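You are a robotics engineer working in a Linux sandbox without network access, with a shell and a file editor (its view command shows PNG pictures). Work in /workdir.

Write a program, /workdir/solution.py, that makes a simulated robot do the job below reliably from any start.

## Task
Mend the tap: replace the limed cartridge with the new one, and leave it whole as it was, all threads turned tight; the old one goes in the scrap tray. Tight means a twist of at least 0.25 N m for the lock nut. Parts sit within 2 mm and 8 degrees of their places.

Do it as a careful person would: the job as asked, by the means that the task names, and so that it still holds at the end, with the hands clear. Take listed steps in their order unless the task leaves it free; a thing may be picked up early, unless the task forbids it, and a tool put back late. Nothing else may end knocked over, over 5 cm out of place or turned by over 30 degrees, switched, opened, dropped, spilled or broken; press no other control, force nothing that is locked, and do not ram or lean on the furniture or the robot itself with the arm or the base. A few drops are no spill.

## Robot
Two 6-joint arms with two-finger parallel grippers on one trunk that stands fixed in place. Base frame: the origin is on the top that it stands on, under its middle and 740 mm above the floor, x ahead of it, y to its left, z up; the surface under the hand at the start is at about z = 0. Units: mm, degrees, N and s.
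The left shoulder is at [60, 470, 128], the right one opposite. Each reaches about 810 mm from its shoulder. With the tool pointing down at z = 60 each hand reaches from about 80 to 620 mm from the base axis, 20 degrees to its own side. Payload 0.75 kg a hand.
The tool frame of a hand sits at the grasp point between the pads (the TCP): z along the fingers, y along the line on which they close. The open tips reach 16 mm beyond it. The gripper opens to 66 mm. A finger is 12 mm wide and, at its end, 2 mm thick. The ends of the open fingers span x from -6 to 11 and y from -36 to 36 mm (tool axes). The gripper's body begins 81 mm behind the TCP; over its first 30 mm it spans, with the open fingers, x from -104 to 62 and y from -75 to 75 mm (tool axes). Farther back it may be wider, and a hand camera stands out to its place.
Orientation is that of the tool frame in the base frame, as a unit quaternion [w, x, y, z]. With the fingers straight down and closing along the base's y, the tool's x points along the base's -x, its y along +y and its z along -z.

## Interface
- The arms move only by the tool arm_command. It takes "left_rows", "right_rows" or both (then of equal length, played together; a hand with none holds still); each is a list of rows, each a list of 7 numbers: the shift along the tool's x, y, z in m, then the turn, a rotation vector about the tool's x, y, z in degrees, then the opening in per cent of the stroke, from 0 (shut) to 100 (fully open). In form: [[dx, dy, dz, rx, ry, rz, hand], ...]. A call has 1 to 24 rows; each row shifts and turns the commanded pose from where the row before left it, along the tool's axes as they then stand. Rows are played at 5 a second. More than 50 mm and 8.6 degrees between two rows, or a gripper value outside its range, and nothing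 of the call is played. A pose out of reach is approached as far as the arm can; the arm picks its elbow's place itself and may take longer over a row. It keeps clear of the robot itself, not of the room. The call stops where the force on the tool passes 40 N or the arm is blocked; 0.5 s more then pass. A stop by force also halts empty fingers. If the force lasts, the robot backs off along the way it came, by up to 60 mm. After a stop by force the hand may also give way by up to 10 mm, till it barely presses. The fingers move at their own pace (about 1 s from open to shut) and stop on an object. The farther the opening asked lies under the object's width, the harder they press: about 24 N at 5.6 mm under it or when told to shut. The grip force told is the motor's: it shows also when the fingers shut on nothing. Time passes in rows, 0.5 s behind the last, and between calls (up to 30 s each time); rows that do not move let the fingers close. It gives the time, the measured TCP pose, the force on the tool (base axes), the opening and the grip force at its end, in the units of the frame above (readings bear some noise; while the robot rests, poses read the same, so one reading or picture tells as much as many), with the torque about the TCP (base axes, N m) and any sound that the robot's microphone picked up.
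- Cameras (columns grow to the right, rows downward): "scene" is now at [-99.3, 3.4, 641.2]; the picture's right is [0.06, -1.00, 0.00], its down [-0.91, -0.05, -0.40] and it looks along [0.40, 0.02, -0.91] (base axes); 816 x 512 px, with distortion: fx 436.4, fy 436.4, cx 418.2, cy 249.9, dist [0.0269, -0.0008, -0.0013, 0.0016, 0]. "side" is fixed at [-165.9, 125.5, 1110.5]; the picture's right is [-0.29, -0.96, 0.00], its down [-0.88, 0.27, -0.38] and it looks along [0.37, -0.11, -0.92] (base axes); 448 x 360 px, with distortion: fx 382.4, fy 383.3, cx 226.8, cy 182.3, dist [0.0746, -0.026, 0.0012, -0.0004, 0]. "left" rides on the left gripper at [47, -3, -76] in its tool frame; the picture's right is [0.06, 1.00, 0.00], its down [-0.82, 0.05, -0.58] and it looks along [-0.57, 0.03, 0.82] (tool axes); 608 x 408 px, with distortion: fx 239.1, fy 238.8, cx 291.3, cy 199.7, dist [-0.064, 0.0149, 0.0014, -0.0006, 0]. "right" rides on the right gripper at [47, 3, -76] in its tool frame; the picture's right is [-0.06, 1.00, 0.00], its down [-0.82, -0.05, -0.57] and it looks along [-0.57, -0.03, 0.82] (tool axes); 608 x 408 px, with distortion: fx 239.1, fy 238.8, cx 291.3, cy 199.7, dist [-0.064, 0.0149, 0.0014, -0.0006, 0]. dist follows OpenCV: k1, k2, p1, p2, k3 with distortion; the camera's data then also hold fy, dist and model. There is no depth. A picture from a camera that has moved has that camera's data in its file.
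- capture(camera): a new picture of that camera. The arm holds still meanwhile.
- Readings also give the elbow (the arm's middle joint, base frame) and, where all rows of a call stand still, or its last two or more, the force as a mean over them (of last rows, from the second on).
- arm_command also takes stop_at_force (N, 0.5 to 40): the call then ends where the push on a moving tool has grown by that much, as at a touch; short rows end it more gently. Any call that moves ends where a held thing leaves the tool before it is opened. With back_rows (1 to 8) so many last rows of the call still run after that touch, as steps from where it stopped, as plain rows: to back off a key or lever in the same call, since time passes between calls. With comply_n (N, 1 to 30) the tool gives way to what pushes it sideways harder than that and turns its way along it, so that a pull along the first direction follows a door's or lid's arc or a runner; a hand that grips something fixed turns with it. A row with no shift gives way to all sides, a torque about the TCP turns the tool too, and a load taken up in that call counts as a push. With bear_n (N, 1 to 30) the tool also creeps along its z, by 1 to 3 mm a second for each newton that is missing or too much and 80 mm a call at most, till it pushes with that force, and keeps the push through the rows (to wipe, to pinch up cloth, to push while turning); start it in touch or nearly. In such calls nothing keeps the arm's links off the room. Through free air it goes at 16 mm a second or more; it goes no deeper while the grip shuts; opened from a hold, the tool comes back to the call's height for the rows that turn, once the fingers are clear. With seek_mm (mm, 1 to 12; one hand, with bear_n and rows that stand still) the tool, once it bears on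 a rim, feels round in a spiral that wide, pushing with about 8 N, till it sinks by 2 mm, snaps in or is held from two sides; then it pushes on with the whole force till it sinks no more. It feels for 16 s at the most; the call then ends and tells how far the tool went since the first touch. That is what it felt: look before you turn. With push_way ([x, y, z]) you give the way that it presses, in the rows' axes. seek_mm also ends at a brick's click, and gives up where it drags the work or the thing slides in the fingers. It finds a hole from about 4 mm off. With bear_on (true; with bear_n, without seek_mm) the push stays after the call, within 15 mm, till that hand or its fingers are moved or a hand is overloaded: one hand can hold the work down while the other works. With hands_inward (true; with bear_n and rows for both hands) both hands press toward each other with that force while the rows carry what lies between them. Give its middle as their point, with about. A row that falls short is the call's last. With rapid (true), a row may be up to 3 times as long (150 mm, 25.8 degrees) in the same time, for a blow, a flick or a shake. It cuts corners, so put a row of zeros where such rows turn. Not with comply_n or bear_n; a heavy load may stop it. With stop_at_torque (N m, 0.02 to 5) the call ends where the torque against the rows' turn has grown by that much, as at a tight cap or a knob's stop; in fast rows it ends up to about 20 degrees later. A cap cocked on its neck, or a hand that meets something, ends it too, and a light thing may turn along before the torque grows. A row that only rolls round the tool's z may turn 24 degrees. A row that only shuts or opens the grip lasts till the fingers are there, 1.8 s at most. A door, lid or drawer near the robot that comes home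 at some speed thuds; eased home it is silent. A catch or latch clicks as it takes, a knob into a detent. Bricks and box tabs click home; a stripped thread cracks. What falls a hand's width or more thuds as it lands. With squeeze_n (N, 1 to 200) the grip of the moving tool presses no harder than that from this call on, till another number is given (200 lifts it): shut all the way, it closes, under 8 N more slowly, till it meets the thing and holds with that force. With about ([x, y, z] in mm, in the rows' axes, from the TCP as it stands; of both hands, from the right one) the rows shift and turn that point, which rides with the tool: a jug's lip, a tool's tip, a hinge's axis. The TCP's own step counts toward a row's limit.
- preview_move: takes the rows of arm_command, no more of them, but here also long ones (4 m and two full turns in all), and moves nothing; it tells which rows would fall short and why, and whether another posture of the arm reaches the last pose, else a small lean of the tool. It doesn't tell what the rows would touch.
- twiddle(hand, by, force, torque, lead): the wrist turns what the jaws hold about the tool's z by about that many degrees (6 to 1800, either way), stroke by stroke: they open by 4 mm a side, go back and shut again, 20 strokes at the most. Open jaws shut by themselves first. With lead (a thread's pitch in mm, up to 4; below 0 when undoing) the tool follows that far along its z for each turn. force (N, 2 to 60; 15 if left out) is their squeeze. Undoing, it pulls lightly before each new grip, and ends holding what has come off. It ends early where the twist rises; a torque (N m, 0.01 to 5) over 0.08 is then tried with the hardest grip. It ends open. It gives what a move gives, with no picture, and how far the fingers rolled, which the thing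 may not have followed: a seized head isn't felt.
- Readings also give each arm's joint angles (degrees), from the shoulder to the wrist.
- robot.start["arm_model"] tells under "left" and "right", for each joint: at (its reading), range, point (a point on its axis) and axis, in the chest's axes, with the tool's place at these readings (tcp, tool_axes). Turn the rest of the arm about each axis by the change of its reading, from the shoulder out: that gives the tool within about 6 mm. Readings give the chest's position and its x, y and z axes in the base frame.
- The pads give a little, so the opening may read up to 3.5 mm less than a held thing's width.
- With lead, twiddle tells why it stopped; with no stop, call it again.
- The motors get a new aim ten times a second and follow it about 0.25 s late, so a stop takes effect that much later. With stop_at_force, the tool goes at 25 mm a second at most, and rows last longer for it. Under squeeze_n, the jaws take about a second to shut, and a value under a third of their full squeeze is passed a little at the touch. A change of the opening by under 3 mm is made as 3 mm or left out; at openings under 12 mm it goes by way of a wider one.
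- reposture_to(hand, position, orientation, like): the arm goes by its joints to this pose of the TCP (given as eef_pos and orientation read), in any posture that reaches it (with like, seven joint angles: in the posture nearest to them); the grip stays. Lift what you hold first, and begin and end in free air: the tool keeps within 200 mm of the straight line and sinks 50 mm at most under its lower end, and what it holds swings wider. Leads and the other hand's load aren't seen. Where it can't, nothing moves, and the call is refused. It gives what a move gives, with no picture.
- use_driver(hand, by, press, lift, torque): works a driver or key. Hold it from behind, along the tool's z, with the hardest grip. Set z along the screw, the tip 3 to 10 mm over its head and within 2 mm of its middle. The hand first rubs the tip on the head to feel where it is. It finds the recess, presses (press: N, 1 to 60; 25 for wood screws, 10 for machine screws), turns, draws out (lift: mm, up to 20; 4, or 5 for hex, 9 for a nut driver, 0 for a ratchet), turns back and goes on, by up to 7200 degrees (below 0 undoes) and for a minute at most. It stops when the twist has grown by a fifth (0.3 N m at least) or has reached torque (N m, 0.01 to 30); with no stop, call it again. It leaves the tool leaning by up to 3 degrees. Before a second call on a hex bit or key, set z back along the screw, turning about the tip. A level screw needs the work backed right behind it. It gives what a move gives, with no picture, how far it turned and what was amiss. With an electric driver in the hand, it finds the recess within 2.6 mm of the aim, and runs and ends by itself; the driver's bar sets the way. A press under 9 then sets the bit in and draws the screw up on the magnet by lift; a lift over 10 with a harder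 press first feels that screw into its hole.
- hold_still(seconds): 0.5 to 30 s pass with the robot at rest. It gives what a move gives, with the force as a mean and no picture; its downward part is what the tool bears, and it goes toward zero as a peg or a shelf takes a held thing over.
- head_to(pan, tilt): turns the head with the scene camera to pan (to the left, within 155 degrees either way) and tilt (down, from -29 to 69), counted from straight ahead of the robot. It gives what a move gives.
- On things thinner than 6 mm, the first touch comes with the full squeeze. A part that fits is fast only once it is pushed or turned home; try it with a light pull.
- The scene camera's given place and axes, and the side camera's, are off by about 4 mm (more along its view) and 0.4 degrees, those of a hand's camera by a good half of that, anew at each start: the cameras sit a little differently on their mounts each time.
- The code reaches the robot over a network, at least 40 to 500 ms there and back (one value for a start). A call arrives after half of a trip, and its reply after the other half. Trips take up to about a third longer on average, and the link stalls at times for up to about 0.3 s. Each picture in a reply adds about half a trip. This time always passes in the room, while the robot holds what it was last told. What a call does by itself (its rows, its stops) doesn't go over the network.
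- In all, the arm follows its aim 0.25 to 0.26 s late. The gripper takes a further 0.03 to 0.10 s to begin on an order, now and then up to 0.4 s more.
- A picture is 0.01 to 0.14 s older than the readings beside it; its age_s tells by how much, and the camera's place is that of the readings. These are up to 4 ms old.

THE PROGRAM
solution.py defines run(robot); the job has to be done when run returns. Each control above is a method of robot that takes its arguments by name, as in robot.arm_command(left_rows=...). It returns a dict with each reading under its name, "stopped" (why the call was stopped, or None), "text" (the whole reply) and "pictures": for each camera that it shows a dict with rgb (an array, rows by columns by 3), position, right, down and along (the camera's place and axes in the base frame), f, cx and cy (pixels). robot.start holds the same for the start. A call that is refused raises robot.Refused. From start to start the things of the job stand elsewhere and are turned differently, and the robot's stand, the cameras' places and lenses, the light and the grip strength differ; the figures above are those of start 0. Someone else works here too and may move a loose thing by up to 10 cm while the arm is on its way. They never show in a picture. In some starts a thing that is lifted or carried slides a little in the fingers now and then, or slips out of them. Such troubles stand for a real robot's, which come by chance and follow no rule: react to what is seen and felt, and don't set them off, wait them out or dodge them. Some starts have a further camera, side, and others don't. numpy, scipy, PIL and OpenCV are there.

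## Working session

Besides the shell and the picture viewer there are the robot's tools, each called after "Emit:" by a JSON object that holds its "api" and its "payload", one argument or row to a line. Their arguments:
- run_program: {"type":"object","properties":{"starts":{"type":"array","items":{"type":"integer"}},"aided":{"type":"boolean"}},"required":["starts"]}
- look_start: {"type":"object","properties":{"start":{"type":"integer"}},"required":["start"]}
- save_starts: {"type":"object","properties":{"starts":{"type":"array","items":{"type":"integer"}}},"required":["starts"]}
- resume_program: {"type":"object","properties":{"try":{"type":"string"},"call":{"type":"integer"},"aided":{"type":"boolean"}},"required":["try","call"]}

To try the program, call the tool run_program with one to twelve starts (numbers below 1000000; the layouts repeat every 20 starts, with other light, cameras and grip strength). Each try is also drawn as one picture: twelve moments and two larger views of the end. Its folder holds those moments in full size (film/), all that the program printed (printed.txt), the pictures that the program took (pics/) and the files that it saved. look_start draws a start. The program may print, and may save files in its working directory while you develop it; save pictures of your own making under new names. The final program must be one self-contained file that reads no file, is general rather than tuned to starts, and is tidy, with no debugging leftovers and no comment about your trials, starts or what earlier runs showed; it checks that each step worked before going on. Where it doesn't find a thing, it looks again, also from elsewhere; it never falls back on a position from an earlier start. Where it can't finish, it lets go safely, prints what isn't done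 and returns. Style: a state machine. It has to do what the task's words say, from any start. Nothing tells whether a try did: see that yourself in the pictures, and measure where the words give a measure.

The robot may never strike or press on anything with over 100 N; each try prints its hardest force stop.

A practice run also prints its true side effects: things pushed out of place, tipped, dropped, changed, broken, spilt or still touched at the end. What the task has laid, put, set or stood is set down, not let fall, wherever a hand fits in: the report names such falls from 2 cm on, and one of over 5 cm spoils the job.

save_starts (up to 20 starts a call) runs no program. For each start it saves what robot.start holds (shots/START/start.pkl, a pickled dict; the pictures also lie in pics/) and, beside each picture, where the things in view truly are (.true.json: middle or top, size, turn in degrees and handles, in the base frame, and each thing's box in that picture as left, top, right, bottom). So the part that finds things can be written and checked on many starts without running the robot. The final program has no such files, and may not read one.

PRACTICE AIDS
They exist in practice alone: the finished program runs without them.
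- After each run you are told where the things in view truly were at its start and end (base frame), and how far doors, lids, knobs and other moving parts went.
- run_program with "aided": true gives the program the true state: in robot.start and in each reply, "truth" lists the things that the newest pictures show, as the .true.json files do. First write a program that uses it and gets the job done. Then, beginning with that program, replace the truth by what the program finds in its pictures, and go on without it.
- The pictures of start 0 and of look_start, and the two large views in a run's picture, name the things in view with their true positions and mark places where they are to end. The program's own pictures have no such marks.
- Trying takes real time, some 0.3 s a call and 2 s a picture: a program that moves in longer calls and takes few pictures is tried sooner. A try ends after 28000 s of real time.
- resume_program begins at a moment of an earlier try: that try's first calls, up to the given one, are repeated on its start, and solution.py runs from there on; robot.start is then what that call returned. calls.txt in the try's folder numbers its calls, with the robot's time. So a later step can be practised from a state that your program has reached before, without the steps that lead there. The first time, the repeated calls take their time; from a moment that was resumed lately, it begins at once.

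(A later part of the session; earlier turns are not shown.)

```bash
            pose = sight_round(view, hand.mount, part, guess, 3.5, 3, tilts=(0, -6, 6, -12, 12))
        if pose is not None:
            part.held = pose
        return view, pose is not None

    def set_down(self, spot, place="table"):
        """Stand the held part on a spot, and let go."""
        hand = self.hand
        part = hand.load
        goal = spot @ inv(part.held)
        if not hand.reaches(goal):
            goal = spot @ inv(frame(part.held[:3, 3], np.diag([1.0, -1, -1])))
        hand.travel(at_height(goal, TRAVEL))
        hand.feel(shifted(goal, 12 * UP), step=15)
        hand.bear(2, 24)
        part.pose, part.place, hand.load = at_height(levelled(hand.pose @ part.held), spot[2, 3]), place, None
        if not part.dots:
            part.pose = turned(part.pose[:3, 3], yaw_of(spot))
        hand.grip(part.width + 18)
        hand.rise()

    def park(self):
        """Stand the held part on a free spot of the table."""
        hand, part = self.hand, self.part
        self.measure_held(part)
        self.set_down(self.table.free_spot(part, [(hand, inv(part.held)), (hand, part.grasp())]))
        return self.choose

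    def landing(self):
        """Where in the tray the hand can stand the cartridge that it holds, or None."""
        hand, part, tray = self.hand, self.old, self.table.tray
        nearer = unit(heading(hand.arm.shoulder - tray[:3, 3]))
        for shift, turn in itertools.product((0, 18), (0, 30, -30, 60, -60, 90, -90, 135, -135, 180)):
            spot = turned(tray[:3, 3] + shift * nearer + TRAY_FLOOR * UP, yaw_of(self.table.tap) + turn)
            goal = spot @ inv(part.held)
            if hand.reaches(shifted(goal, -15 * nearer)) and self.table.room_for_hand(goal, STROKE, "tray") > 20:
                return spot
        return None

    def scrap(self):
        """Stand the limed cartridge in the tray, or leave it where the other hand can take it."""
        hand, part, table = self.hand, self.old, self.table
        self.measure_held(part)
        for _ in range(4):
            spot = self.landing()
            if spot is None:
                other = self.helper if hand is self.worker else self.worker
                self.set_down(table.free_spot(part, [(hand, inv(part.held)), (other, part.grasp())]))
                self.change_hands(other)
                return self.choose
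            hand.travel(at_height(spot @ inv(part.held), TRAVEL))
            tray = find_tray(hand.look(), spot[:3, 3], 130)
            if tray is None:
                self.look_for_tray()
                continue
            moved = norm((tray[:3, 3] - table.tray[:3, 3])[:2])
            if moved < 12 + 1.5 * hand.doubt:
                self.set_down(spot, "tray")
                self.change_hands(self.worker)
                return self.choose
            table.tray = tray
        raise Trouble("the tray is not to be found")

    def look_for_tray(self):
        self.stand_aside(self.hand)
        tray = find_tray(View(self.robot.capture(camera="scene")["pictures"]["scene"]), [250, 0], 400)
        if tray is not None:
            self.table.tray = tray

    def change_hands(self, hand):
        if hand is not self.hand:
            self.stand_aside(self.hand)
            self.hand = hand

    # ------------------------------------------------------------ putting parts on

    def foot(self):
        """How high the held part's foot is."""
        return (self.hand.pose @ self.part.held)[2, 3]

    def fit(self):
        """Lower the held part on to the tap, feeling for the way where it catches."""
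        hand, part = self.hand, self.part
        hand.travel(at_height(self.seated(part) @ part.grasp(), TRAVEL))
        _, seen = self.measure_held(part)
        if not seen or tilt_of(part.held) > 9 or abs(wrap(heading(part.held[:3, 0]))) > 28:
            self.set_down(self.table.free_spot(part, [(hand, inv(part.held)), (hand, part.grasp())]))
            raise Trouble(f"the {part.name} was not straight in the fingers")

        def aim(foot):
            return self.axis @ frame(foot * UP) @ inv(part.held)

        rest = THREAD_START if part is self.nut else part.seat
        for over in (30, 19, 10, 5.5, 2.5):
            if self.foot() > part.catch + over + 2:
                if not hand.feel(aim(part.catch + over), force=9, step=5) or hand.force[2] > 9:
                    break
        else:
            hand.settle(aim(part.catch + 2.5), across=0.5)
        hand.bear(2, self.foot() - rest + 6)
        if self.foot() > rest + 5 and part is not self.nut:
            hand.send([[0.0] * 6] * 2, bear_n=4, seek_mm=4)
        if self.foot() > rest + 1.5 and part.dots:
            hand.bear(5, self.foot() - rest + 3)
        if self.foot() > rest + 9.5:
            hand.rise()
            raise Trouble(f"the {part.name} does not go on")
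        if part is self.lever:
            hand.bear(10, 6)
        hand.load, part.pose, part.place = None, levelled(hand.pose @ part.held), "perched"
        hand.grip(part.width + 14)
        return self.inspect

    def rests(self, part, foot):
        """Whether a look shows the part straight on the tap, with its foot at that height."""
        pose = self.sight_on_tap(part, foot)
        return pose is not None and abs(pose[2, 3] - foot) < 3 and norm((pose - self.axis)[:2, 3]) < 2.5

    def jog(self, part):
        """Nudge a loose part to and fro between the open fingers, so that it drops into place."""
        hand = self.hand
        for yaw in (180, -90):
            goal = self.axis @ pointing_down((part.pose[2, 3] + part.grip) * UP, yaw)
            self.reach_round(part, goal)
            hand.grip(part.width + 4)
            sides = [goal @ frame([0, y, 0]) for y in (3, 3, -3, -3, 0)]
            hand.move(*sides, step=3)
            hand.grip(part.width + 18)

    def inspect(self):
        """See that the part just let go of is down in its place."""
        part = self.part
        if part is self.new:
            down = self.find_axis(part)
        else:
            rest = THREAD_START if part is self.nut else part.seat
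            down = self.rests(part, rest)
            for _ in range(3 if part.shape else 0):
                if not down:
                    self.jog(part)
                    down = self.rests(part, rest)
        if not down:
            raise Trouble(f"the {part.name} is not down in its place")
        if part is self.nut:
            return self.tighten
        part.place, part.pose = "tap", None
        return self.choose

    def tighten(self):
        """Screw the lock nut down in strokes of the wrist, till the twist shows that it is tight."""
        hand, nut = self.hand, self.nut
        sense = np.sign(hand.arm.axes[5, 2])
        self.threaded = True
        for stroke in range(8):
            self.regrip_nut(WRIST_SWING * sense, max(THREAD_START - stroke, nut.seat))
            if not hand.roll(2 * WRIST_SWING - 30, 12, bear_n=2, stop_at_torque=0.25):
                continue
            for _ in range(12):
                hand.roll(3, 3)
                if hand.moment[2] > TIGHT:
                    break
            else:
                continue
            hand.roll(-2, 2)
            hand.grip(nut.width + 18)
            if not self.rests(nut, nut.seat):
                break
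            nut.place, nut.pose = "tap", None
            return self.choose
        raise Trouble("the lock nut does not screw home")


def run(robot):
    Job(robot).run()
E
cat > t13.py <<'E'
from dev import *
import time
class R:
    Refused=KeyError
ims=[]
for s in range(20):
    r=R(); r.start=pickle.load(open(f'shots/{s}/start.pkl','rb')); j=Job(r); t0=time.time()
    j.look_round(); j.axis=j.table.tap; h=j.worker; T=j.table
    h.q=h.joints_for(T.tap@pointing_down([0,0,182],180))
    import json
    for f in glob.glob(f'shots/{s}/pics/*.true.json'):
        for t in json.load(open(f))['things']:
            if t['name']=='cartridge': j.new.pose=turned(j.new.pose[:3,3],t['yaw']+90)
    out=[]
    for p in j.parts[:4]:
        p.place='hand'; p.pose=T.free_spot(p,[(h,p.grasp())]); p.place='table'; out.append((p.pose[:2,3]-T.tap[:2,3]).round())
    j.old.place='hand'; j.old.held=inv(j.old.grasp()); L=j.landing()
    if L is None:
        j.old.pose=T.free_spot(j.old,[(h,j.old.grasp()),(j.helper,j.old.grasp())]); j.hand=j.helper; L2=j.landing(); j.hand=h; out.append(('relay',j.old.pose[:2,3].round(),round(yaw_of(L2))))
    turn=j.best_turn(j.new,41); room=T.room_for_hand(j.new.pose@j.new.grasp(turn),41,j.new)
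    print(s,*out,'turn',turn,round(room),[ (round(yaw_of(j.wrist_at(a,100))),round(h.joints_for(j.wrist_at(a,100))[5])) for a in (150,-150)] if s<2 else '',round(time.time()-t0,1))
    x,y=np.meshgrid(np.arange(620,-60,-2.5),np.arange(620,-380,-2.5),indexing='ij')
    px=j.scene.project(np.stack([x,y,0*x],-1)).astype(np.float32)
    im=cv2.remap(np.clip(j.scene.rgb,0,255).astype(np.uint8),px,None,cv2.INTER_LINEAR)[:,:,::-1].copy(); cv2.putText(im,str(s),(3,14),0,.5,(0,255,255),1); ims.append(im)
    for p in j.parts:
        if p.pose is not None:
            for q in apply(p.pose,p.footprint()): cv2.circle(im,(int((620-q[1])/2.5),int((620-q[0])/2.5)),1,(0,255,255) if p is j.old else (0,255,0),-1)
print(h.arm.axes[5])
cv2.imwrite('v/m.png',np.vstack([np.hstack(ims[i:i+5]) for i in range(0,20,5)]))
E
python3 - <<'E'
s=open('/workdir/dev.py').read()
s=s[:s.index('def calibrate(')]
s=s.replace(" g={h.squeeze}","")
open('/workdir/dev.py','w').write(s)
E
python3 t13.py
```

```text
0 [-181.   60.] [ 95. 132.] [ 95. 252.] [ -61. -120.] ('relay', array([253.,  37.]), 0) turn 0 12 [(91, 150), (151, -150)] 1.4
1 [-120.  108.] [-24. 120.] [-168.   24.] [ 84. 120.] ('relay', array([180.,  12.]), 0) turn 0 14 [(87, 150), (147, -150)] 1.3
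2 [ -4. 168.] [-208.  120.] [ 44. 264.] [-136.  144.] ('relay', array([196.,  62.]), 0) turn 30 10  1.5
3 [ -1. 144.] [ 83. 168.] [ -1. 252.] [-265.   48.] ('relay', array([193.,  41.]), 0) turn 0 26  1.4
4 [-50. 144.] [ 10. 216.] [-206.  132.] [-158.   72.] ('relay', array([182.,   1.]), 1) turn 0 32  1.3
5 [ 86. 132.] [-166.  -24.] [ -46. -132.] [ 98. 240.] ('relay', array([274.,  29.]), 30) turn 50 10  1.2
6 [ 52. 144.] [148. 264.] [244. 276.] [   4. -132.] ('relay', array([260., -33.]), 0) turn 0 41  1.2
7 [ 74. 144.] [-190.   72.] [ 62. 252.] [-46. 120.] ('relay', array([190.,  47.]), 0) turn -10 10  1.3
8 [-22. 144.] [ 38. 120.] [ 98. 204.] [   2. -132.] ('relay', array([274., -37.]), 0) turn -10 17  1.2
9 [ 84. 144.] [-180.   60.] [144.  96.] [108. 252.] turn 0 30  1.1
10 [ -4. 144.] [ 68. 192.] [-220.    0.] [-172.   60.] turn 130 11  1.3
11 [-123.  120.] [ -3. 204.] [-99. 228.] [-63. 132.] ('relay', array([183., -63.]), 0) turn 0 20  1.4
12 [ 38. 144.] [122. 132.] [-94. 120.] [110. 252.] ('relay', array([202.,  11.]), 30) turn 0 34  1.2
13 [ 31. 144.] [-209.   60.] [ 79. 240.] [-161.    0.] turn 0 29  1.2
14 [ -0. 144.] [ 84. 132.] [-216.    0.] [ 24. 252.] turn 0 35  1.0Traceback (most recent call last):
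  File "/workdir/t13.py", line 19, in <module>
    j.old.pose=T.free_spot(j.old,[(h,j.old.grasp()),(j.helper,j.old.grasp())]); j.hand=j.helper; L2=j.landing(); j.hand=h; out.append(('relay',j.old.pose[:2,3].round(),round(yaw_of(L2))))
               ~~~~~~~~~~~^^^^^^^^^^^^^^^^^^^^^^^^^^^^^^^^^^^^^^^^^^^^^^^^^^^^
  File "/workdir/src/e_table.py", line 145, in free_spot
    raise Trouble(f"there is no room for the {part.name}")
dev.Trouble: there is no room for the limed cartridge
```

```bash
cd /workdir && ls && wc -l src/*.py dev.py && cat src/a_geom.py src/b_view.py
```

```text
__pycache__
cams.pkl
dev.py
dev_old.py
lib0.py
meas.pkl
meas2.pkl
mont.py
pics
plot.py
runs
shots
solution.py
src
src_old
start0
t1.py
t10.py
t11.py
t12.py
t13.py
t2.py
t3.py
t4.py
t5.py
t6.py
t7.py
t8.py
t9.py
v
vis.py
  136 src/a_geom.py
  146 src/b_view.py
  205 src/c_hand.py
  206 src/d_parts.py
  145 src/e_table.py
  555 src/f_job.py
   37 dev.py
 1430 total
import itertools
import math
from dataclasses import dataclass

import cv2
import numpy as np
from scipy.ndimage import gaussian_filter1d, map_coordinates
from scipy.optimize import least_squares
from scipy.spatial.transform import Rotation

# ---------------------------------------------------------------- geometry (mm, degrees)

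UP = np.array([0.0, 0.0, 1.0])
inv = np.linalg.inv
norm = np.linalg.norm


def rot(vector):
    """Rotation matrix of a rotation vector."""
    return cv2.Rodrigues(np.radians(np.asarray(vector, float)))[0]


def rotvec(matrix):
    return Rotation.from_matrix(matrix).as_rotvec(degrees=True)


def frame(position=(0, 0, 0), axes=None):
    pose = np.eye(4)
    pose[:3, 3] = position
    if axes is not None:
        pose[:3, :3] = axes
    return pose


def nudge(six):
    """The pose of a shift and a rotation vector."""
    return frame(six[:3], rot(six[3:6]))


def apply(pose, points):
    return np.asarray(points, float) @ pose[:3, :3].T + pose[:3, 3]


def squared_up(matrix):
    u, _, v = np.linalg.svd(matrix)
    return u @ v


def wrap(angle):
    return (angle + 180.0) % 360.0 - 180.0


def heading(vector):
    return math.degrees(math.atan2(vector[1], vector[0]))


def unit(angle):
    return np.array([math.cos(math.radians(angle)), math.sin(math.radians(angle)), 0.0])


def pointing_down(position, yaw, lean=0.0):
    """Tool pose with the fingers down; at yaw 0 the hand camera is on the robot's side."""
    return frame(position, rot([0, 0, yaw]) @ np.diag([-1.0, 1.0, -1.0]) @ rot([0, lean, 0]))


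def yaw_of(pose):
    return wrap(heading(pose[:3, 1]) - 90.0)


def shifted(pose, by):
    return frame(by) @ pose


def at_height(pose, z):
    return shifted(pose, [0, 0, z - pose[2, 3]])


def turned(position, yaw):
    return frame(position, rot([0, 0, yaw]))


def levelled(pose):
    return turned(pose[:3, 3], yaw_of(pose))


def tilt_of(pose):
    return math.degrees(math.acos(min(1.0, abs(pose[2, 2]))))


def circle(radius, z, count=48):
    angle = np.linspace(0, 2 * np.pi, count, endpoint=False)
    return np.c_[radius * np.cos(angle), radius * np.sin(angle), np.full(count, float(z))]


class Kinematics:
    """The six joints of one arm, from the robot's arm model."""

    def __init__(self, model, chest):
        self.used = [i for i, axis in enumerate(model["axis"]) if any(axis)]
        self.at = np.array(model["at"])[self.used]
        self.limits = np.array(model["range"])[self.used]
        self.points = np.array(model["point"])[self.used] + chest
        axes = np.array(model["axis"])[self.used]
        self.axes = axes / norm(axes, axis=1)[:, None]
        self.tool = frame(np.array(model["tcp"]) + chest, squared_up(np.array(model["tool_axes"]).T))
        self.shoulder = self.points[1]

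    def chain(self, q):
        """The tool's pose, and each joint's place and axis."""
        pose, points, axes = np.eye(4), [], []
        for point, axis, angle in zip(self.points, self.axes, q - self.at):
            points.append(apply(pose, point))
            axes.append(pose[:3, :3] @ axis)
            turn = rot(axis * angle)
            pose = pose @ frame(point - turn @ point, turn)
        return pose @ self.tool, np.array(points), np.array(axes)

    def pose(self, q):
        return self.chain(q)[0]

    def linear(self, q, goal):
        """The Jacobian at q and what is left to the goal."""
        pose, points, axes = self.chain(q)
        jacobian = np.vstack([np.radians(np.cross(axes, pose[:3, 3] - points)).T, axes.T])
        return jacobian, np.r_[goal[:3, 3] - pose[:3, 3], rotvec(goal[:3, :3] @ pose[:3, :3].T)]

    def solve(self, goal, q):
        """Joint angles near q that reach the goal, or None."""
        for _ in range(40):
            jacobian, left = self.linear(q, goal)
            if norm(left) < 0.005:
                inside = np.all(q > self.limits[:, 0] + 1) and np.all(q < self.limits[:, 1] - 1)
                return q if inside else None
            step = np.linalg.solve(jacobian.T @ jacobian + 1e-4 * np.eye(6), jacobian.T @ left)
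            q = q + step * min(1.0, 20.0 / np.abs(step).max())
        return None


# ---------------------------------------------------------------- pictures


class View:
    """A picture with its lens and the camera's pose."""

    def __init__(self, picture, pose=None):
        self.lens = np.array([[picture["f"], 0, picture["cx"]],
                              [0, picture.get("fy", picture["f"]), picture["cy"]], [0, 0, 1.0]])
        self.dist = np.asarray(picture.get("dist", np.zeros(5)), float)
        told = squared_up(np.c_[picture["right"], picture["down"], picture["along"]])
        self.pose = frame(picture["position"], told) if pose is None else pose
        rgb = np.asarray(picture["rgb"], np.float32)
        self.height, self.width = rgb.shape[:2]
        self.rgb = rgb / self._cast(rgb)
        self.red, self.green, self.blue = (np.ascontiguousarray(self.rgb[..., i]) for i in range(3))
        self.grey = self.rgb.mean(2)
        self.blueness = (self.blue - self.red) / (self.blue + self.red + 20)
        self.vividness = (self.blue - self.green) / (self.blue + self.green + 20) * (self.blueness > 0.25)
        self.redness = (self.red - np.maximum(self.green, self.blue)) / (self.red + self.green + 20)
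        self.free = np.ones(self.grey.shape, np.uint8)
        self._slopes = {}

    @staticmethod
    def _cast(rgb):
        """The colour of the grey table, scaled to a mean of one."""
        pixels = rgb[::4, ::4].reshape(-1, 3)
        level = pixels.mean(1, keepdims=True)
        tints = (pixels / (level + 1))[(level[:, 0] > 45) & (level[:, 0] < 235)]
        cast = np.ones(3, np.float32)
        for width in (0.3, 0.15, 0.08):
            near = tints[np.abs(tints - cast).max(1) < width]
            if len(near) > 200:
                cast = np.median(near, 0)
        return cast / cast.mean()

    def slopes(self, sigma):
        """The colours' gradients along columns and rows, on a scale where shadows weigh like light."""
        if sigma not in self._slopes:
            soft = blurred(np.sqrt(self.rgb + 4), sigma)
            self._slopes[sigma] = cv2.Sobel(soft, -1, 1, 0, scale=1 / 8), cv2.Sobel(soft, -1, 0, 1, scale=1 / 8)
        return self._slopes[sigma]

    def project(self, points, pose=None):
        pose = self.pose if pose is None else pose
        local = (np.asarray(points, float) - pose[:3, 3]) @ pose[:3, :3]
        depth = np.maximum(local[..., 2], 1.0)
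        x, y = np.clip(local[..., 0] / depth, -3, 3), np.clip(local[..., 1] / depth, -3, 3)
        k1, k2, p1, p2, k3 = self.dist
        r = x * x + y * y
        scale = 1 + r * (k1 + r * (k2 + r * k3))
        u = x * scale + 2 * p1 * x * y + p2 * (r + 2 * x * x)
        v = y * scale + p1 * (r + 2 * y * y) + 2 * p2 * x * y
        return np.stack([self.lens[0, 0] * u + self.lens[0, 2], self.lens[1, 1] * v + self.lens[1, 2]], -1)

    def on_level(self, pixels, z, pose):
        """Where the pixels' rays meet the level z."""
        flat = cv2.undistortPointsIter(np.asarray(pixels, float).reshape(-1, 1, 2), self.lens, self.dist,
                                       None, None, (3, 30, 1e-8))[:, 0]
        rays, eye = np.c_[flat, np.ones(len(flat))] @ pose[:3, :3].T, pose[:3, 3]
        return eye + rays * ((z - eye[2]) / np.minimum(rays[:, 2], -1e-3))[:, None]

    def inside(self, pixels, margin=4):
        u, v = pixels[..., 0], pixels[..., 1]
        return (u > margin) & (v > margin) & (u < self.width - 1 - margin) & (v < self.height - 1 - margin)

    def shows(self, pixels):
        """Which pixels are in the picture and not behind a finger."""
        return self.inside(pixels, 1) & (sample(self.free, pixels) > 0)


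def sample(image, pixels):
    return map_coordinates(image, [pixels[..., 1], pixels[..., 0]], order=1, mode="nearest")


def blurred(image, sigma):
    return cv2.GaussianBlur(np.asarray(image, np.float32), (0, 0), sigma)


PLATE_HALF = (50.0, 65.0)
PLATE_TOP = 5.0


def plate_outline(eye, count=30):
    """Points on the plate's outline as seen from the eye, with outward normals (tap's frame)."""
    points, normals = [], []
    for axis, side in ((0, 1), (0, -1), (1, 1), (1, -1)):
        edge, normal = np.zeros((count, 3)), np.zeros((count, 3))
        edge[:, axis] = side * PLATE_HALF[axis]
        edge[:, 1 - axis] = np.linspace(-1, 1, count) * (PLATE_HALF[1 - axis] - 4)
        edge[:, 2] = 0.0 if side * eye[axis] > PLATE_HALF[axis] else PLATE_TOP
        normal[:, axis] = side
        points.append(edge)
        normals.append(normal)
    return np.vstack(points), np.vstack(normals)


def plate_edges(view, camera, reach):
    """Look across the expected outline for the step from blue to table: (points, pixels, normals)."""
    points, normals = plate_outline(camera[:3, 3])
    start = view.project(points, camera)
    along = view.project(points + np.cross(normals, UP), camera) - start
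    across = np.c_[along[:, 1], -along[:, 0]] / (norm(along, axis=1)[:, None] + 1e-9)
    across *= np.sign(((view.project(points + normals, camera) - start) * across).sum(1))[:, None]
    steps = np.arange(-reach - 4, reach + 4.01, 0.25)
    line = start[:, None] + steps[None, :, None] * across[:, None]
    rise = gaussian_filter1d(np.sqrt(sample(view.red, line) + 10), 3, axis=1, order=1)
    blue = gaussian_filter1d(sample(view.blueness, line), 2, axis=1)
    score = rise * (np.roll(blue, 10, 1) > 0.15) * (np.roll(blue, -10, 1) < 0.1)
    score[:, :16] = score[:, -16:] = 0
    row, k = np.arange(len(start)), score.argmax(1).clip(16, len(steps) - 17)
    before, peak, after = rise[row, k - 1], rise[row, k], rise[row, k + 1]
    offset = steps[k] + 0.25 * (before - after) / (2 * (before - 2 * peak + after) - 1e-9)
    pixels = start + offset[:, None] * across
    good = (score[row, k] > 0.04) & (peak >= before) & (peak >= after) & view.inside(pixels)
    return points[good], pixels[good], across[good]


def edge_errors(view, camera, edges):
    points, pixels, across = edges
    return ((view.project(points, camera) - pixels) * across).sum(1)


def track_plate(view, camera, search):
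    """The plate's edges, found within `search` pixels of where the camera (tap's frame) expects them."""
    points, normals = plate_outline(camera[:3, 3])
    blue = blurred(view.blueness > 0.15, 1.5)
    inner, outer = view.project(points - 4 * normals, camera), view.project(points + 4 * normals, camera)
    span = np.arange(-search, search + 1, 2.0)
    shifts = np.stack(np.meshgrid(span, span), -1).reshape(-1, 1, 2)
    best = shifts[(sample(blue, inner + shifts) - sample(blue, outer + shifts)).sum(1).argmax(), 0]
    centre = view.project([0.0, 0.0, 0.0], camera)
    camera = shifted(camera, -view.on_level(centre + best, 0.0, camera)[0])
    change = np.zeros(6)
    for reach in (8, 4, 2):
        edges = plate_edges(view, nudge(change) @ camera, reach)
        if len(edges[0]) < 15:
            return None
        change = least_squares(lambda x: np.r_[edge_errors(view, nudge(x) @ camera, edges), x[:3] / 10, x[3:] / 3],
                               change, loss="cauchy", f_scale=0.5).x
    camera = nudge(change) @ camera
    good = np.abs(edge_errors(view, camera, edges)) < 0.8
    return (tuple(part[good] for part in edges), camera) if good.sum() >= 25 else None
```

```bash
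cd /workdir && cat src/c_hand.py src/d_parts.py
```

```text
# ---------------------------------------------------------------- one arm

STROKE = 66.0
TIPS = 16.0          # how far the fingers reach beyond the TCP
TRAVEL = 182.0       # TCP height at which the hand and its load clear the tap
FRICTION_PLAY = np.array([0.32, 0.50, 0.40, 0.06, 0.06, 0.28])   # command lead that a joint needs to move
JOINT_GIVE = np.array([0.72, 0.72, 0.72, 1.4, 1.4, 4.0])        # degrees for each N m
CAMERA_MOUNT = {"left": nudge([47.0, -2.7, -75.65, -28.1, -26.48, 83.59]),
                "right": nudge([47.0, 2.75, -75.1, -26.93, -28.55, 90.2])}


class Trouble(Exception):
    """A step that did not work."""


def finger_points(opening):
    """Corners of the two tapering fingers at several heights (tool frame)."""
    return np.array([[[x, side * y, TIPS - up] for up in range(0, 98, 12)
                      for x in (-5 - 0.13 * up, 10 + 0.32 * up) for y in (opening / 2, opening / 2 + 3 + 0.42 * up)]
                     for side in (-1, 1)])


def hand_points(opening):
    """Points round the fingers, the camera and the gripper's body (tool frame)."""
    body = [[x, y, -81.0] for x in np.linspace(-104, 72, 8) for y in np.linspace(-75, 75, 7)]
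    camera = [[x, y, -62.0] for x in (40, 72) for y in (-22, 22)]
    return np.vstack([*finger_points(opening), body, camera])


class Hand:
    """An arm that is told true poses: it makes up for joint offsets and friction."""

    def __init__(self, robot, side):
        self.robot, self.side = robot, side
        self.arm = Kinematics(robot.start["arm_model"][side], np.array(robot.start["chest position"]))
        self.offsets = np.zeros(6)
        self.mount = CAMERA_MOUNT[side]
        self.doubt = 12.0     # how far the height of what its camera sees may be off
        self.load = None
        self.read(robot.start)
        self.lead = np.zeros(6)
        self.opening = min(STROKE, self.width + 0.5)

    def read(self, reply):
        def value(name):
            return np.array(reply[f"{self.side}_{name}"], float)

        self.reply = reply
        w, x, y, z = value("orientation")
        told = frame(value("eef_pos"), Rotation.from_quat([x, y, z, w]).as_matrix())
        angles = value("joint angles")[self.arm.used]
        jacobian, left = self.arm.linear(angles, told)
        weight = np.array([8.0, 8, 8, 20, 20, 20])
        self.q = angles + np.linalg.lstsq(np.vstack([jacobian * weight[:, None], 25 * np.eye(6)]),
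                                          np.r_[left * weight, np.zeros(6)], rcond=None)[0]
        self.force, self.moment = value("force"), value("moment")
        self.width = float(value("gripper_width"))

    @property
    def pose(self):
        return self.arm.pose(self.q + self.offsets)

    @property
    def position(self):
        return self.pose[:3, 3]

    def felt_lead(self):
        """How far each joint's command lies ahead of the joint, from the motors' torque."""
        _, points, axes = self.arm.chain(self.q)
        torque = (axes * (np.cross((points[4] - points) / 1000, self.force) + self.moment)).sum(1)
        return -JOINT_GIVE * torque

    def look(self):
        view = View(self.robot.capture(camera=self.side)["pictures"][self.side], self.pose @ self.mount)
        view.q = self.q
        for finger in finger_points(self.width - 2):
            corners = view.project(finger[finger[:, 2] > -60], self.mount)
            cv2.fillConvexPoly(view.free, cv2.convexHull(corners.astype(np.int32)), 0)
        return view

    def joints_for(self, goal):
        """Joint readings for a true pose, with the wrist's roll in its range; None if out of reach."""
        q = self.q + self.offsets
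        swing = wrap(heading(goal[:3, 3] - self.arm.shoulder) - heading(self.position - self.arm.shoulder))
        turn = wrap(yaw_of(goal) - yaw_of(self.pose))
        q[0] += swing * np.sign(self.arm.axes[0, 2])
        q[5] = wrap(q[5] + (turn - swing) * np.sign(self.arm.axes[5, 2]))
        q = self.arm.solve(goal, q)
        return None if q is None or q[2] < 14 else q - self.offsets

    def reaches(self, goal):
        """Whether the hand gets to the goal and to the travelling height over it."""
        return self.joints_for(goal) is not None and self.joints_for(at_height(goal, TRAVEL)) is not None

    def path(self, goals, step):
        """Joint readings along straight lines through the goals."""
        q, pose, path = self.q, self.pose, []
        for goal in goals:
            end = self.joints_for(goal)
            if end is None:
                raise Trouble("a place is out of reach")
            shift = goal[:3, 3] - pose[:3, 3]
            count = max(1, math.ceil(norm(shift) / step), math.ceil(np.abs(end - q).max() / 6.0))
            for i in range(1, count + 1):
                between = q + (end - q) * i / count
                axes = self.arm.pose(between + self.offsets)[:3, :3]
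                straight = self.arm.solve(frame(pose[:3, 3] + shift * i / count, axes), between + self.offsets)
                path.append(between if straight is None else straight - self.offsets)
            q, pose = end, goal
        return path

    def send(self, rows, **options):
        """Play rows with the present opening. Returns why it stopped, if it did."""
        rows = [[*map(float, row), float(100 * self.opening / STROKE)] for row in rows]
        self.read(self.robot.arm_command(**{f"{self.side}_rows": rows}, **options))
        self.lead = self.felt_lead()
        if self.load is not None and self.width < 3:
            raise Trouble(f"the {self.load.name} slipped out of the fingers")
        return self.reply["stopped"] or next((name for name in self.reply if "out of reach" in name), None)

    def play(self, commands, **options):
        """Play joint commands as rows."""
        aim, rows, reached = self.q + self.lead, [], []
        for command in commands:
            for parts in itertools.count(1):
                stations = [aim + (command - aim) * i / parts for i in range(parts + 1)]
                steps = [inv(self.arm.pose(a)) @ self.arm.pose(b) for a, b in zip(stations, stations[1:])]
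                if all(norm(s[:3, 3]) < 49 and norm(rotvec(s[:3, :3])) < 8.5 for s in steps):
                    break
            rows += [[*(s[:3, 3] / 1000), *rotvec(s[:3, :3])] for s in steps]
            reached += stations[1:]
            aim = command
        for first in range(0, len(rows), 24):
            stopped = self.send(rows[first:first + 24], **options)
            if stopped:
                return stopped
        self.lead = aim - self.q
        return None

    def move(self, *goals, step=30.0, **options):
        """Go through the goals, each joint's command leading it by its friction. Returns why it stopped."""
        start, mark, way = self.q, self.q.copy(), np.zeros(6)
        lead, commands = np.clip(self.lead, -FRICTION_PLAY, FRICTION_PLAY), []
        for q in self.path(goals, step):
            moves = np.abs(q - mark) > 0.04
            way[moves], mark[moves] = np.sign(q - mark)[moves], q[moves]
            commands.append(q + np.where(way == 0, lead, way * FRICTION_PLAY))
        stopped = self.play(commands, **options)
        if not stopped:
            followed = (self.q - start) * way > 0.03
            lead = self.lead + 0.6 * followed * (way * FRICTION_PLAY - self.lead)
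            felt = self.felt_lead()
            self.lead = np.where(np.abs(felt) > FRICTION_PLAY + 0.6, felt, np.clip(lead, -FRICTION_PLAY, FRICTION_PLAY))
        return stopped

    def feel(self, goal, force=12.0, step=8.0):
        """Go slowly to the goal. Returns whether it got there without touching; friction alone stops it but once."""
        for attempt in range(4):
            before = self.position
            if not self.move(goal, step=step, stop_at_force=force):
                return True
            if attempt and norm(self.position - before) < 5:
                break
        return False

    def settle(self, goal, across=0.6, tries=3):
        """Creep to the goal in small corrections."""
        for _ in range(tries):
            _, left = self.arm.linear(self.q + self.offsets, goal)
            if norm(left[:2]) < across and abs(left[2]) < 2 and norm(left[3:]) < 1:
                return
            self.move(goal)

    def rise(self, z=TRAVEL):
        """Go straight up to that height."""
        goal = at_height(self.pose, z)
        if z - self.position[2] > 8 and self.move(shifted(self.pose, 6 * UP), goal, step=10):
            raise Trouble("the hand is held down")

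    def travel(self, goal):
        """Rise, and go across to a goal at the travelling height or higher."""
        self.rise()
        if self.move(goal, goal):
            raise Trouble("the hand was stopped on its way")

    def bear(self, force, depth, **options):
        """Creep down, by about that depth at the most, till the tool presses with that force."""
        self.send([[0.0] * 6] * min(24, 2 + math.ceil(depth / 3)), bear_n=force, **options)

    def roll(self, by, rate, **options):
        """Turn the wrist, clockwise as seen from above. Returns why it stopped, if it did."""
        count = math.ceil(abs(by) / rate)
        for first in range(0, count, 24):
            stopped = self.send([[0, 0, 0, 0, 0, by / count]] * min(24, count - first), **options)
            if stopped:
                return stopped
        return None

    def grip(self, opening):
        self.opening = min(STROKE, opening)
        command = self.q + self.lead
        self.send([[0.0] * 6] * 2)
        self.lead = command - self.q


# ---------------------------------------------------------------- the parts and how they look


@dataclass(eq=False)
class Part:
    """A part of the tap. Its frame is under its middle, and lies as the tap's does when the part is in place."""

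    name: str
    radius: float
    height: float
    seat: float              # height of its foot when it is in place
    catch: float             # height of its foot where it may catch on the way there
    grip: float              # height of the TCP over its foot when it is held
    width: float             # what the gripper reads then
    shape: tuple = None      # its outer wall, and the circles of its bore from the top down, as (radius, height)
    dots: tuple = None       # distance and height of its red and blue dot; the red one is towards y
    handle: float = 0.0      # how far a handle stands out against x
    place: str = "tap"       # tap, hand, table or tray
    pose: np.ndarray = None  # in the base frame, when it is not in a hand
    held: np.ndarray = None  # in the tool frame, when it is

    def grasp(self, turn=0.0):
        """The tool's pose in the part's frame, with the part in the middle of the pads."""
        return pointing_down([0, 0, self.grip], 180 + turn) @ frame([-1.5, 0, 0])

    def footprint(self):
        handle = [[-x, y, 15.0] for x in np.arange(20, self.handle + 1, 14) for y in (-9, 9)]
        return np.vstack([circle(self.radius, 0.0, 12), *handle])


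def tap_parts():
    """Lever, dome cover, lock nut, pressure ring, limed cartridge and new cartridge."""
    dome = ([(26.85, 0), (26.5, 28.4), (25.6, 31.3), (24.8, 33.8), (23.3, 35.7)],
            [(12.9, 39.2), (12.9, 32.3), (24.75, 0)])
    nut = ([(23.7, 0), (23.7, 29), (22.7, 30)], [(12.66, 30), (20.85, 0)])
    ring = ([(17.25, 0), (17.25, 8.7)], [(12.6, 8.7), (12.6, 0)])
    return [Part("lever", 22, 33, 115.7, 133, 20.5, 43, dots=(9.75, 26.5), handle=90),
            Part("dome cover", 27, 39, 76.4, 108, 31, 53, shape=dome),
            Part("lock nut", 24, 30, 78, 90, 24, 47, shape=nut),
            Part("pressure ring", 17.5, 9, 95, 114.6, 16, 34, shape=ring),
            Part("limed cartridge", 17.5, 80, 54, 91, 59, 22.6, dots=(16, 61.6)),
            Part("new cartridge", 17.5, 80, 54, 91, 59, 22.6, dots=(16, 61.6), place="table")]


def flat_grid(centre, half, pitch):
    """Points of a level square round the centre; x goes with the columns and y with the rows."""
    span = np.arange(-half, half + pitch / 2, pitch)
    x, y = np.meshgrid(span, span)
    return np.stack([x, y, 0 * x], -1) + centre


def find_dots(view, camera, centre, apart, reach):
    """The pixels of a red and a blue dot on a level face near the centre; None if they are not there."""
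    radius, pitch = 2.2, max(0.25, reach / 200)
    grid = flat_grid(centre, reach + apart / 2 + 2 * radius, pitch)
    pixels = view.project(grid, camera)
    red, green, blue = (sample(part, pixels) + 4 for part in (view.red, view.green, view.blue))
    total = red + green + blue
    tints = [(red - np.maximum(green, blue)) / total, (blue - np.maximum(red, green)) / total]
    spots = []
    for tint in tints:
        tint = np.maximum(tint, 0) * view.inside(pixels, 1)
        size = radius / pitch
        blob = blurred(tint, 0.5 * size) - blurred(tint, 1.3 * size)
        rows, columns = np.nonzero((blob == cv2.dilate(blob, np.ones((9, 9)))) & (blob > 0.03))
        spots.append([(blob[r, c], r, c) for r, c in zip(rows, columns)])
    pairs = [(min(a[0], b[0]) + 0.2 * (a[0] + b[0]), a, b) for a in spots[0] for b in spots[1]
             if abs(math.dist(a[1:], b[1:]) * pitch / apart - 1) < 0.2]
    if not pairs:
        return None
    found = []
    for tint, (_, r, c) in zip(tints, max(pairs)[1:]):
        middle = grid[r, c]
        for _ in range(3):
            near = norm(grid - middle, axis=2) < 1.35 * radius
            top = np.percentile(tint[near], 85)
            weight = np.clip(tint - 0.35 * top, 0, 0.3 * top) * near
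            middle = (grid * weight[..., None]).sum((0, 1)) / (weight.sum() + 1e-9)
        found.append(view.project(middle, camera))
    return np.array(found)


def outline(shape, eye, count=60):
    """Points on the outline of a turned part (its frame), their tangents, and which of them the eye sees."""
    wall, bore = shape
    radial = circle(1.0, 0.0, count)
    r, z = np.array(wall, float).T
    k = ((r - (radial @ eye)[:, None]) / (eye[2] - z)).argmax(1)
    points, seen = [radial * r[k, None] + UP * z[k, None]], [np.ones(count, bool)]
    for i, (radius, height) in enumerate(bore):
        points.append(circle(radius, height, count))
        seen.append(np.ones(count, bool))
        for opening, level in bore[:i]:
            passing = points[-1] + (eye - points[-1]) * (level - height) / (eye[2] - height)
            seen[-1] &= norm(passing[:, :2], axis=1) < opening - 0.5
    return np.vstack(points), np.tile(np.cross(radial, UP), (len(points), 1)), np.concatenate(seen)


def across_outline(view, camera, points, tangents):
    """The pixels of outline points and the directions across the outline."""
    pixels = view.project(points, camera)
    along = view.project(points + tangents, camera) - pixels
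    return pixels, np.stack([along[..., 1], -along[..., 0]], -1) / (norm(along, axis=-1)[..., None] + 1e-9)


def contrast(view, pixels, across, sigma):
    """How sharply the colour changes across the outline at these pixels."""
    du, dv = view.slopes(sigma)
    flat = pixels.reshape(-1, pixels.shape[-2], 2).astype(np.float32)
    du, dv = (cv2.remap(part, flat, None, cv2.INTER_LINEAR).reshape(*pixels.shape[:-1], 3) for part in (du, dv))
    return norm(du * across[..., :1] + dv * across[..., 1:], axis=-1) * view.inside(pixels, 2)


def search_outline(view, camera, shape, pose, reach, pitch):
    """Shift a part within reach along its three axes: the poses' shifts, and how well its outline lies on edges."""
    local = inv(pose) @ camera
    points, tangents, seen = outline(shape, local[:3, 3], 40)
    spans = [pitch * np.arange(-(far // pitch), far // pitch + 1) for far in reach]
    shifts = np.stack(np.meshgrid(*spans), -1).reshape(-1, 1, 3)
    sharp = contrast(view, *across_outline(view, local, points[seen] + shifts, tangents[seen]), 1.2)
    return shifts[:, 0], (sharp / (sharp + 0.4)).mean(1)


def fit_outline(view, camera, shape, pose, leeway):
    """Draw a part's pose to its edges in the picture; leeway is how far each of its six values may be off.

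    Returns the pose and the share of the outline that lies on edges.
    """
    change = np.zeros(6)
    for reach in (4.0, 2.5, 1.5):
        local = inv(pose @ nudge(change)) @ camera
        points, tangents, seen = outline(shape, local[:3, 3])
        start, across = across_outline(view, local, points, tangents)
        steps = np.arange(-reach - 0.25, reach + 0.3, 0.25)
        sharp = contrast(view, start[:, None] + steps[None, :, None] * across[:, None], across[:, None], 0.8)
        sharp = gaussian_filter1d(sharp, 1.5, axis=1)
        peaks = (sharp[:, 1:-1] > sharp[:, :-2]) & (sharp[:, 1:-1] >= sharp[:, 2:]) & (sharp[:, 1:-1] > 0.12)
        k = (peaks * np.sqrt(sharp[:, 1:-1]) * (1.5 - (steps[1:-1] / reach) ** 2)).argmax(1) + 1
        good = peaks.any(1) & seen
        weight = np.minimum(1.0, sharp[np.arange(len(k)), k] / 0.8)[:, None]
        edges = points[good], (start + steps[k, None] * across)[good], (across * weight)[good]
        change = least_squares(
            lambda x: np.r_[edge_errors(view, inv(pose @ nudge(x)) @ camera, edges), 0.5 * x / leeway],
            change, loss="cauchy", f_scale=0.5).x
    pose = pose @ nudge(change)
    return pose, np.sum(np.abs(edge_errors(view, inv(pose) @ camera, edges)) < 0.7) / max(1, seen.sum())


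def looks_like(view, camera, part, pose):
    """Whether the top of a round thing at that pose has the part's colour: brass, black or bright metal."""
    radius, height = part.shape[1][0]
    top = view.project(circle(radius + 2.3, height), inv(pose) @ camera)
    around = view.project(circle(part.radius + 12, 0), inv(pose) @ camera)
    brass = np.median(sample(view.blueness, top)) < -0.22
    black = np.percentile(sample(view.grey, top), 70) < 0.6 * np.percentile(sample(view.grey, around), 70)
    return {"lock nut": brass, "pressure ring": black and not brass}.get(part.name, not brass)


def sight_dots(view, camera, part, guess, reach, doubt):
    """A part's pose from its dots; their distance tells its height, where the guess may be off by doubt."""
    apart, level = part.dots
    local = inv(guess) @ camera
    pixels = find_dots(view, local, level * UP, apart, reach)
    if pixels is None:
        return None
    red, blue = view.on_level(pixels, level, local)
    depth = local[2, 3] - level
    blur = 0.3 * depth / norm(pixels[0] - pixels[1])
    higher = depth * (1 - apart / norm(red - blue)) * doubt ** 2 / (doubt ** 2 + blur ** 2)
    red, blue = view.on_level(pixels, level + higher, local)
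    return guess @ turned((red + blue) / 2 - level * UP, heading(red - blue) - 90)


def sight_round(view, camera, part, guess, reach, doubt, tilts=(0,)):
    """A round part's pose from its outline; tilts about its y are tried, and refined if there are several."""
    pitch = max(0.7, min(1.6, reach / 7))
    best = 0.0, guess
    for tilt in tilts:
        pose = guess @ frame(part.grip * UP, rot([0, tilt, 0])) @ frame(-part.grip * UP)
        shifts, scores = search_outline(view, camera, part.shape, pose, (reach, reach, min(4, 1.5 * doubt)), pitch)
        if scores.max() > best[0]:
            best = scores.max(), pose @ frame(shifts[scores.argmax()])
    leeway = np.array([3, 3, doubt, 0.5, 2.0 if len(tilts) > 1 else 0.3, 0.1])
    pose, share = fit_outline(view, camera, part.shape, best[1], leeway)
    sight_round.info = round(float(best[0]), 2), round(float(share), 2), bool(looks_like(view, camera, part, pose))
    return pose if best[0] > 0.4 and share > 0.45 else None


def sight(view, camera, part, guess, reach, doubt):
    """The pose of an upright part near the guess, in the frame that the camera's pose is given in; or None."""
    return (sight_dots if part.dots else sight_round)(view, camera, part, guess, reach, doubt)


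def cartridge_tilt(view, camera, part, pose):
    """Tilt the new cartridge about the line of its dots till the foot's edge lies where its blue ends."""
    best = -np.inf, pose
    for tilt in np.arange(-16, 16.1, 0.4):
        tilted = pose @ frame(part.dots[1] * UP, rot([0, tilt, 0])) @ frame(-part.dots[1] * UP)
        local = inv(tilted) @ camera
        edge = circle(1.0, 0.0, 72)
        edge = edge[edge @ unit(heading(local[:3, 3])) > 0.6]
        inner, outer = (sample(view.vividness, view.project(edge * (part.radius + by), local)) for by in (-1.2, 1.2))
        best = max(best, ((inner - outer).mean(), tilted), key=lambda entry: entry[0])
    return best[1]
```

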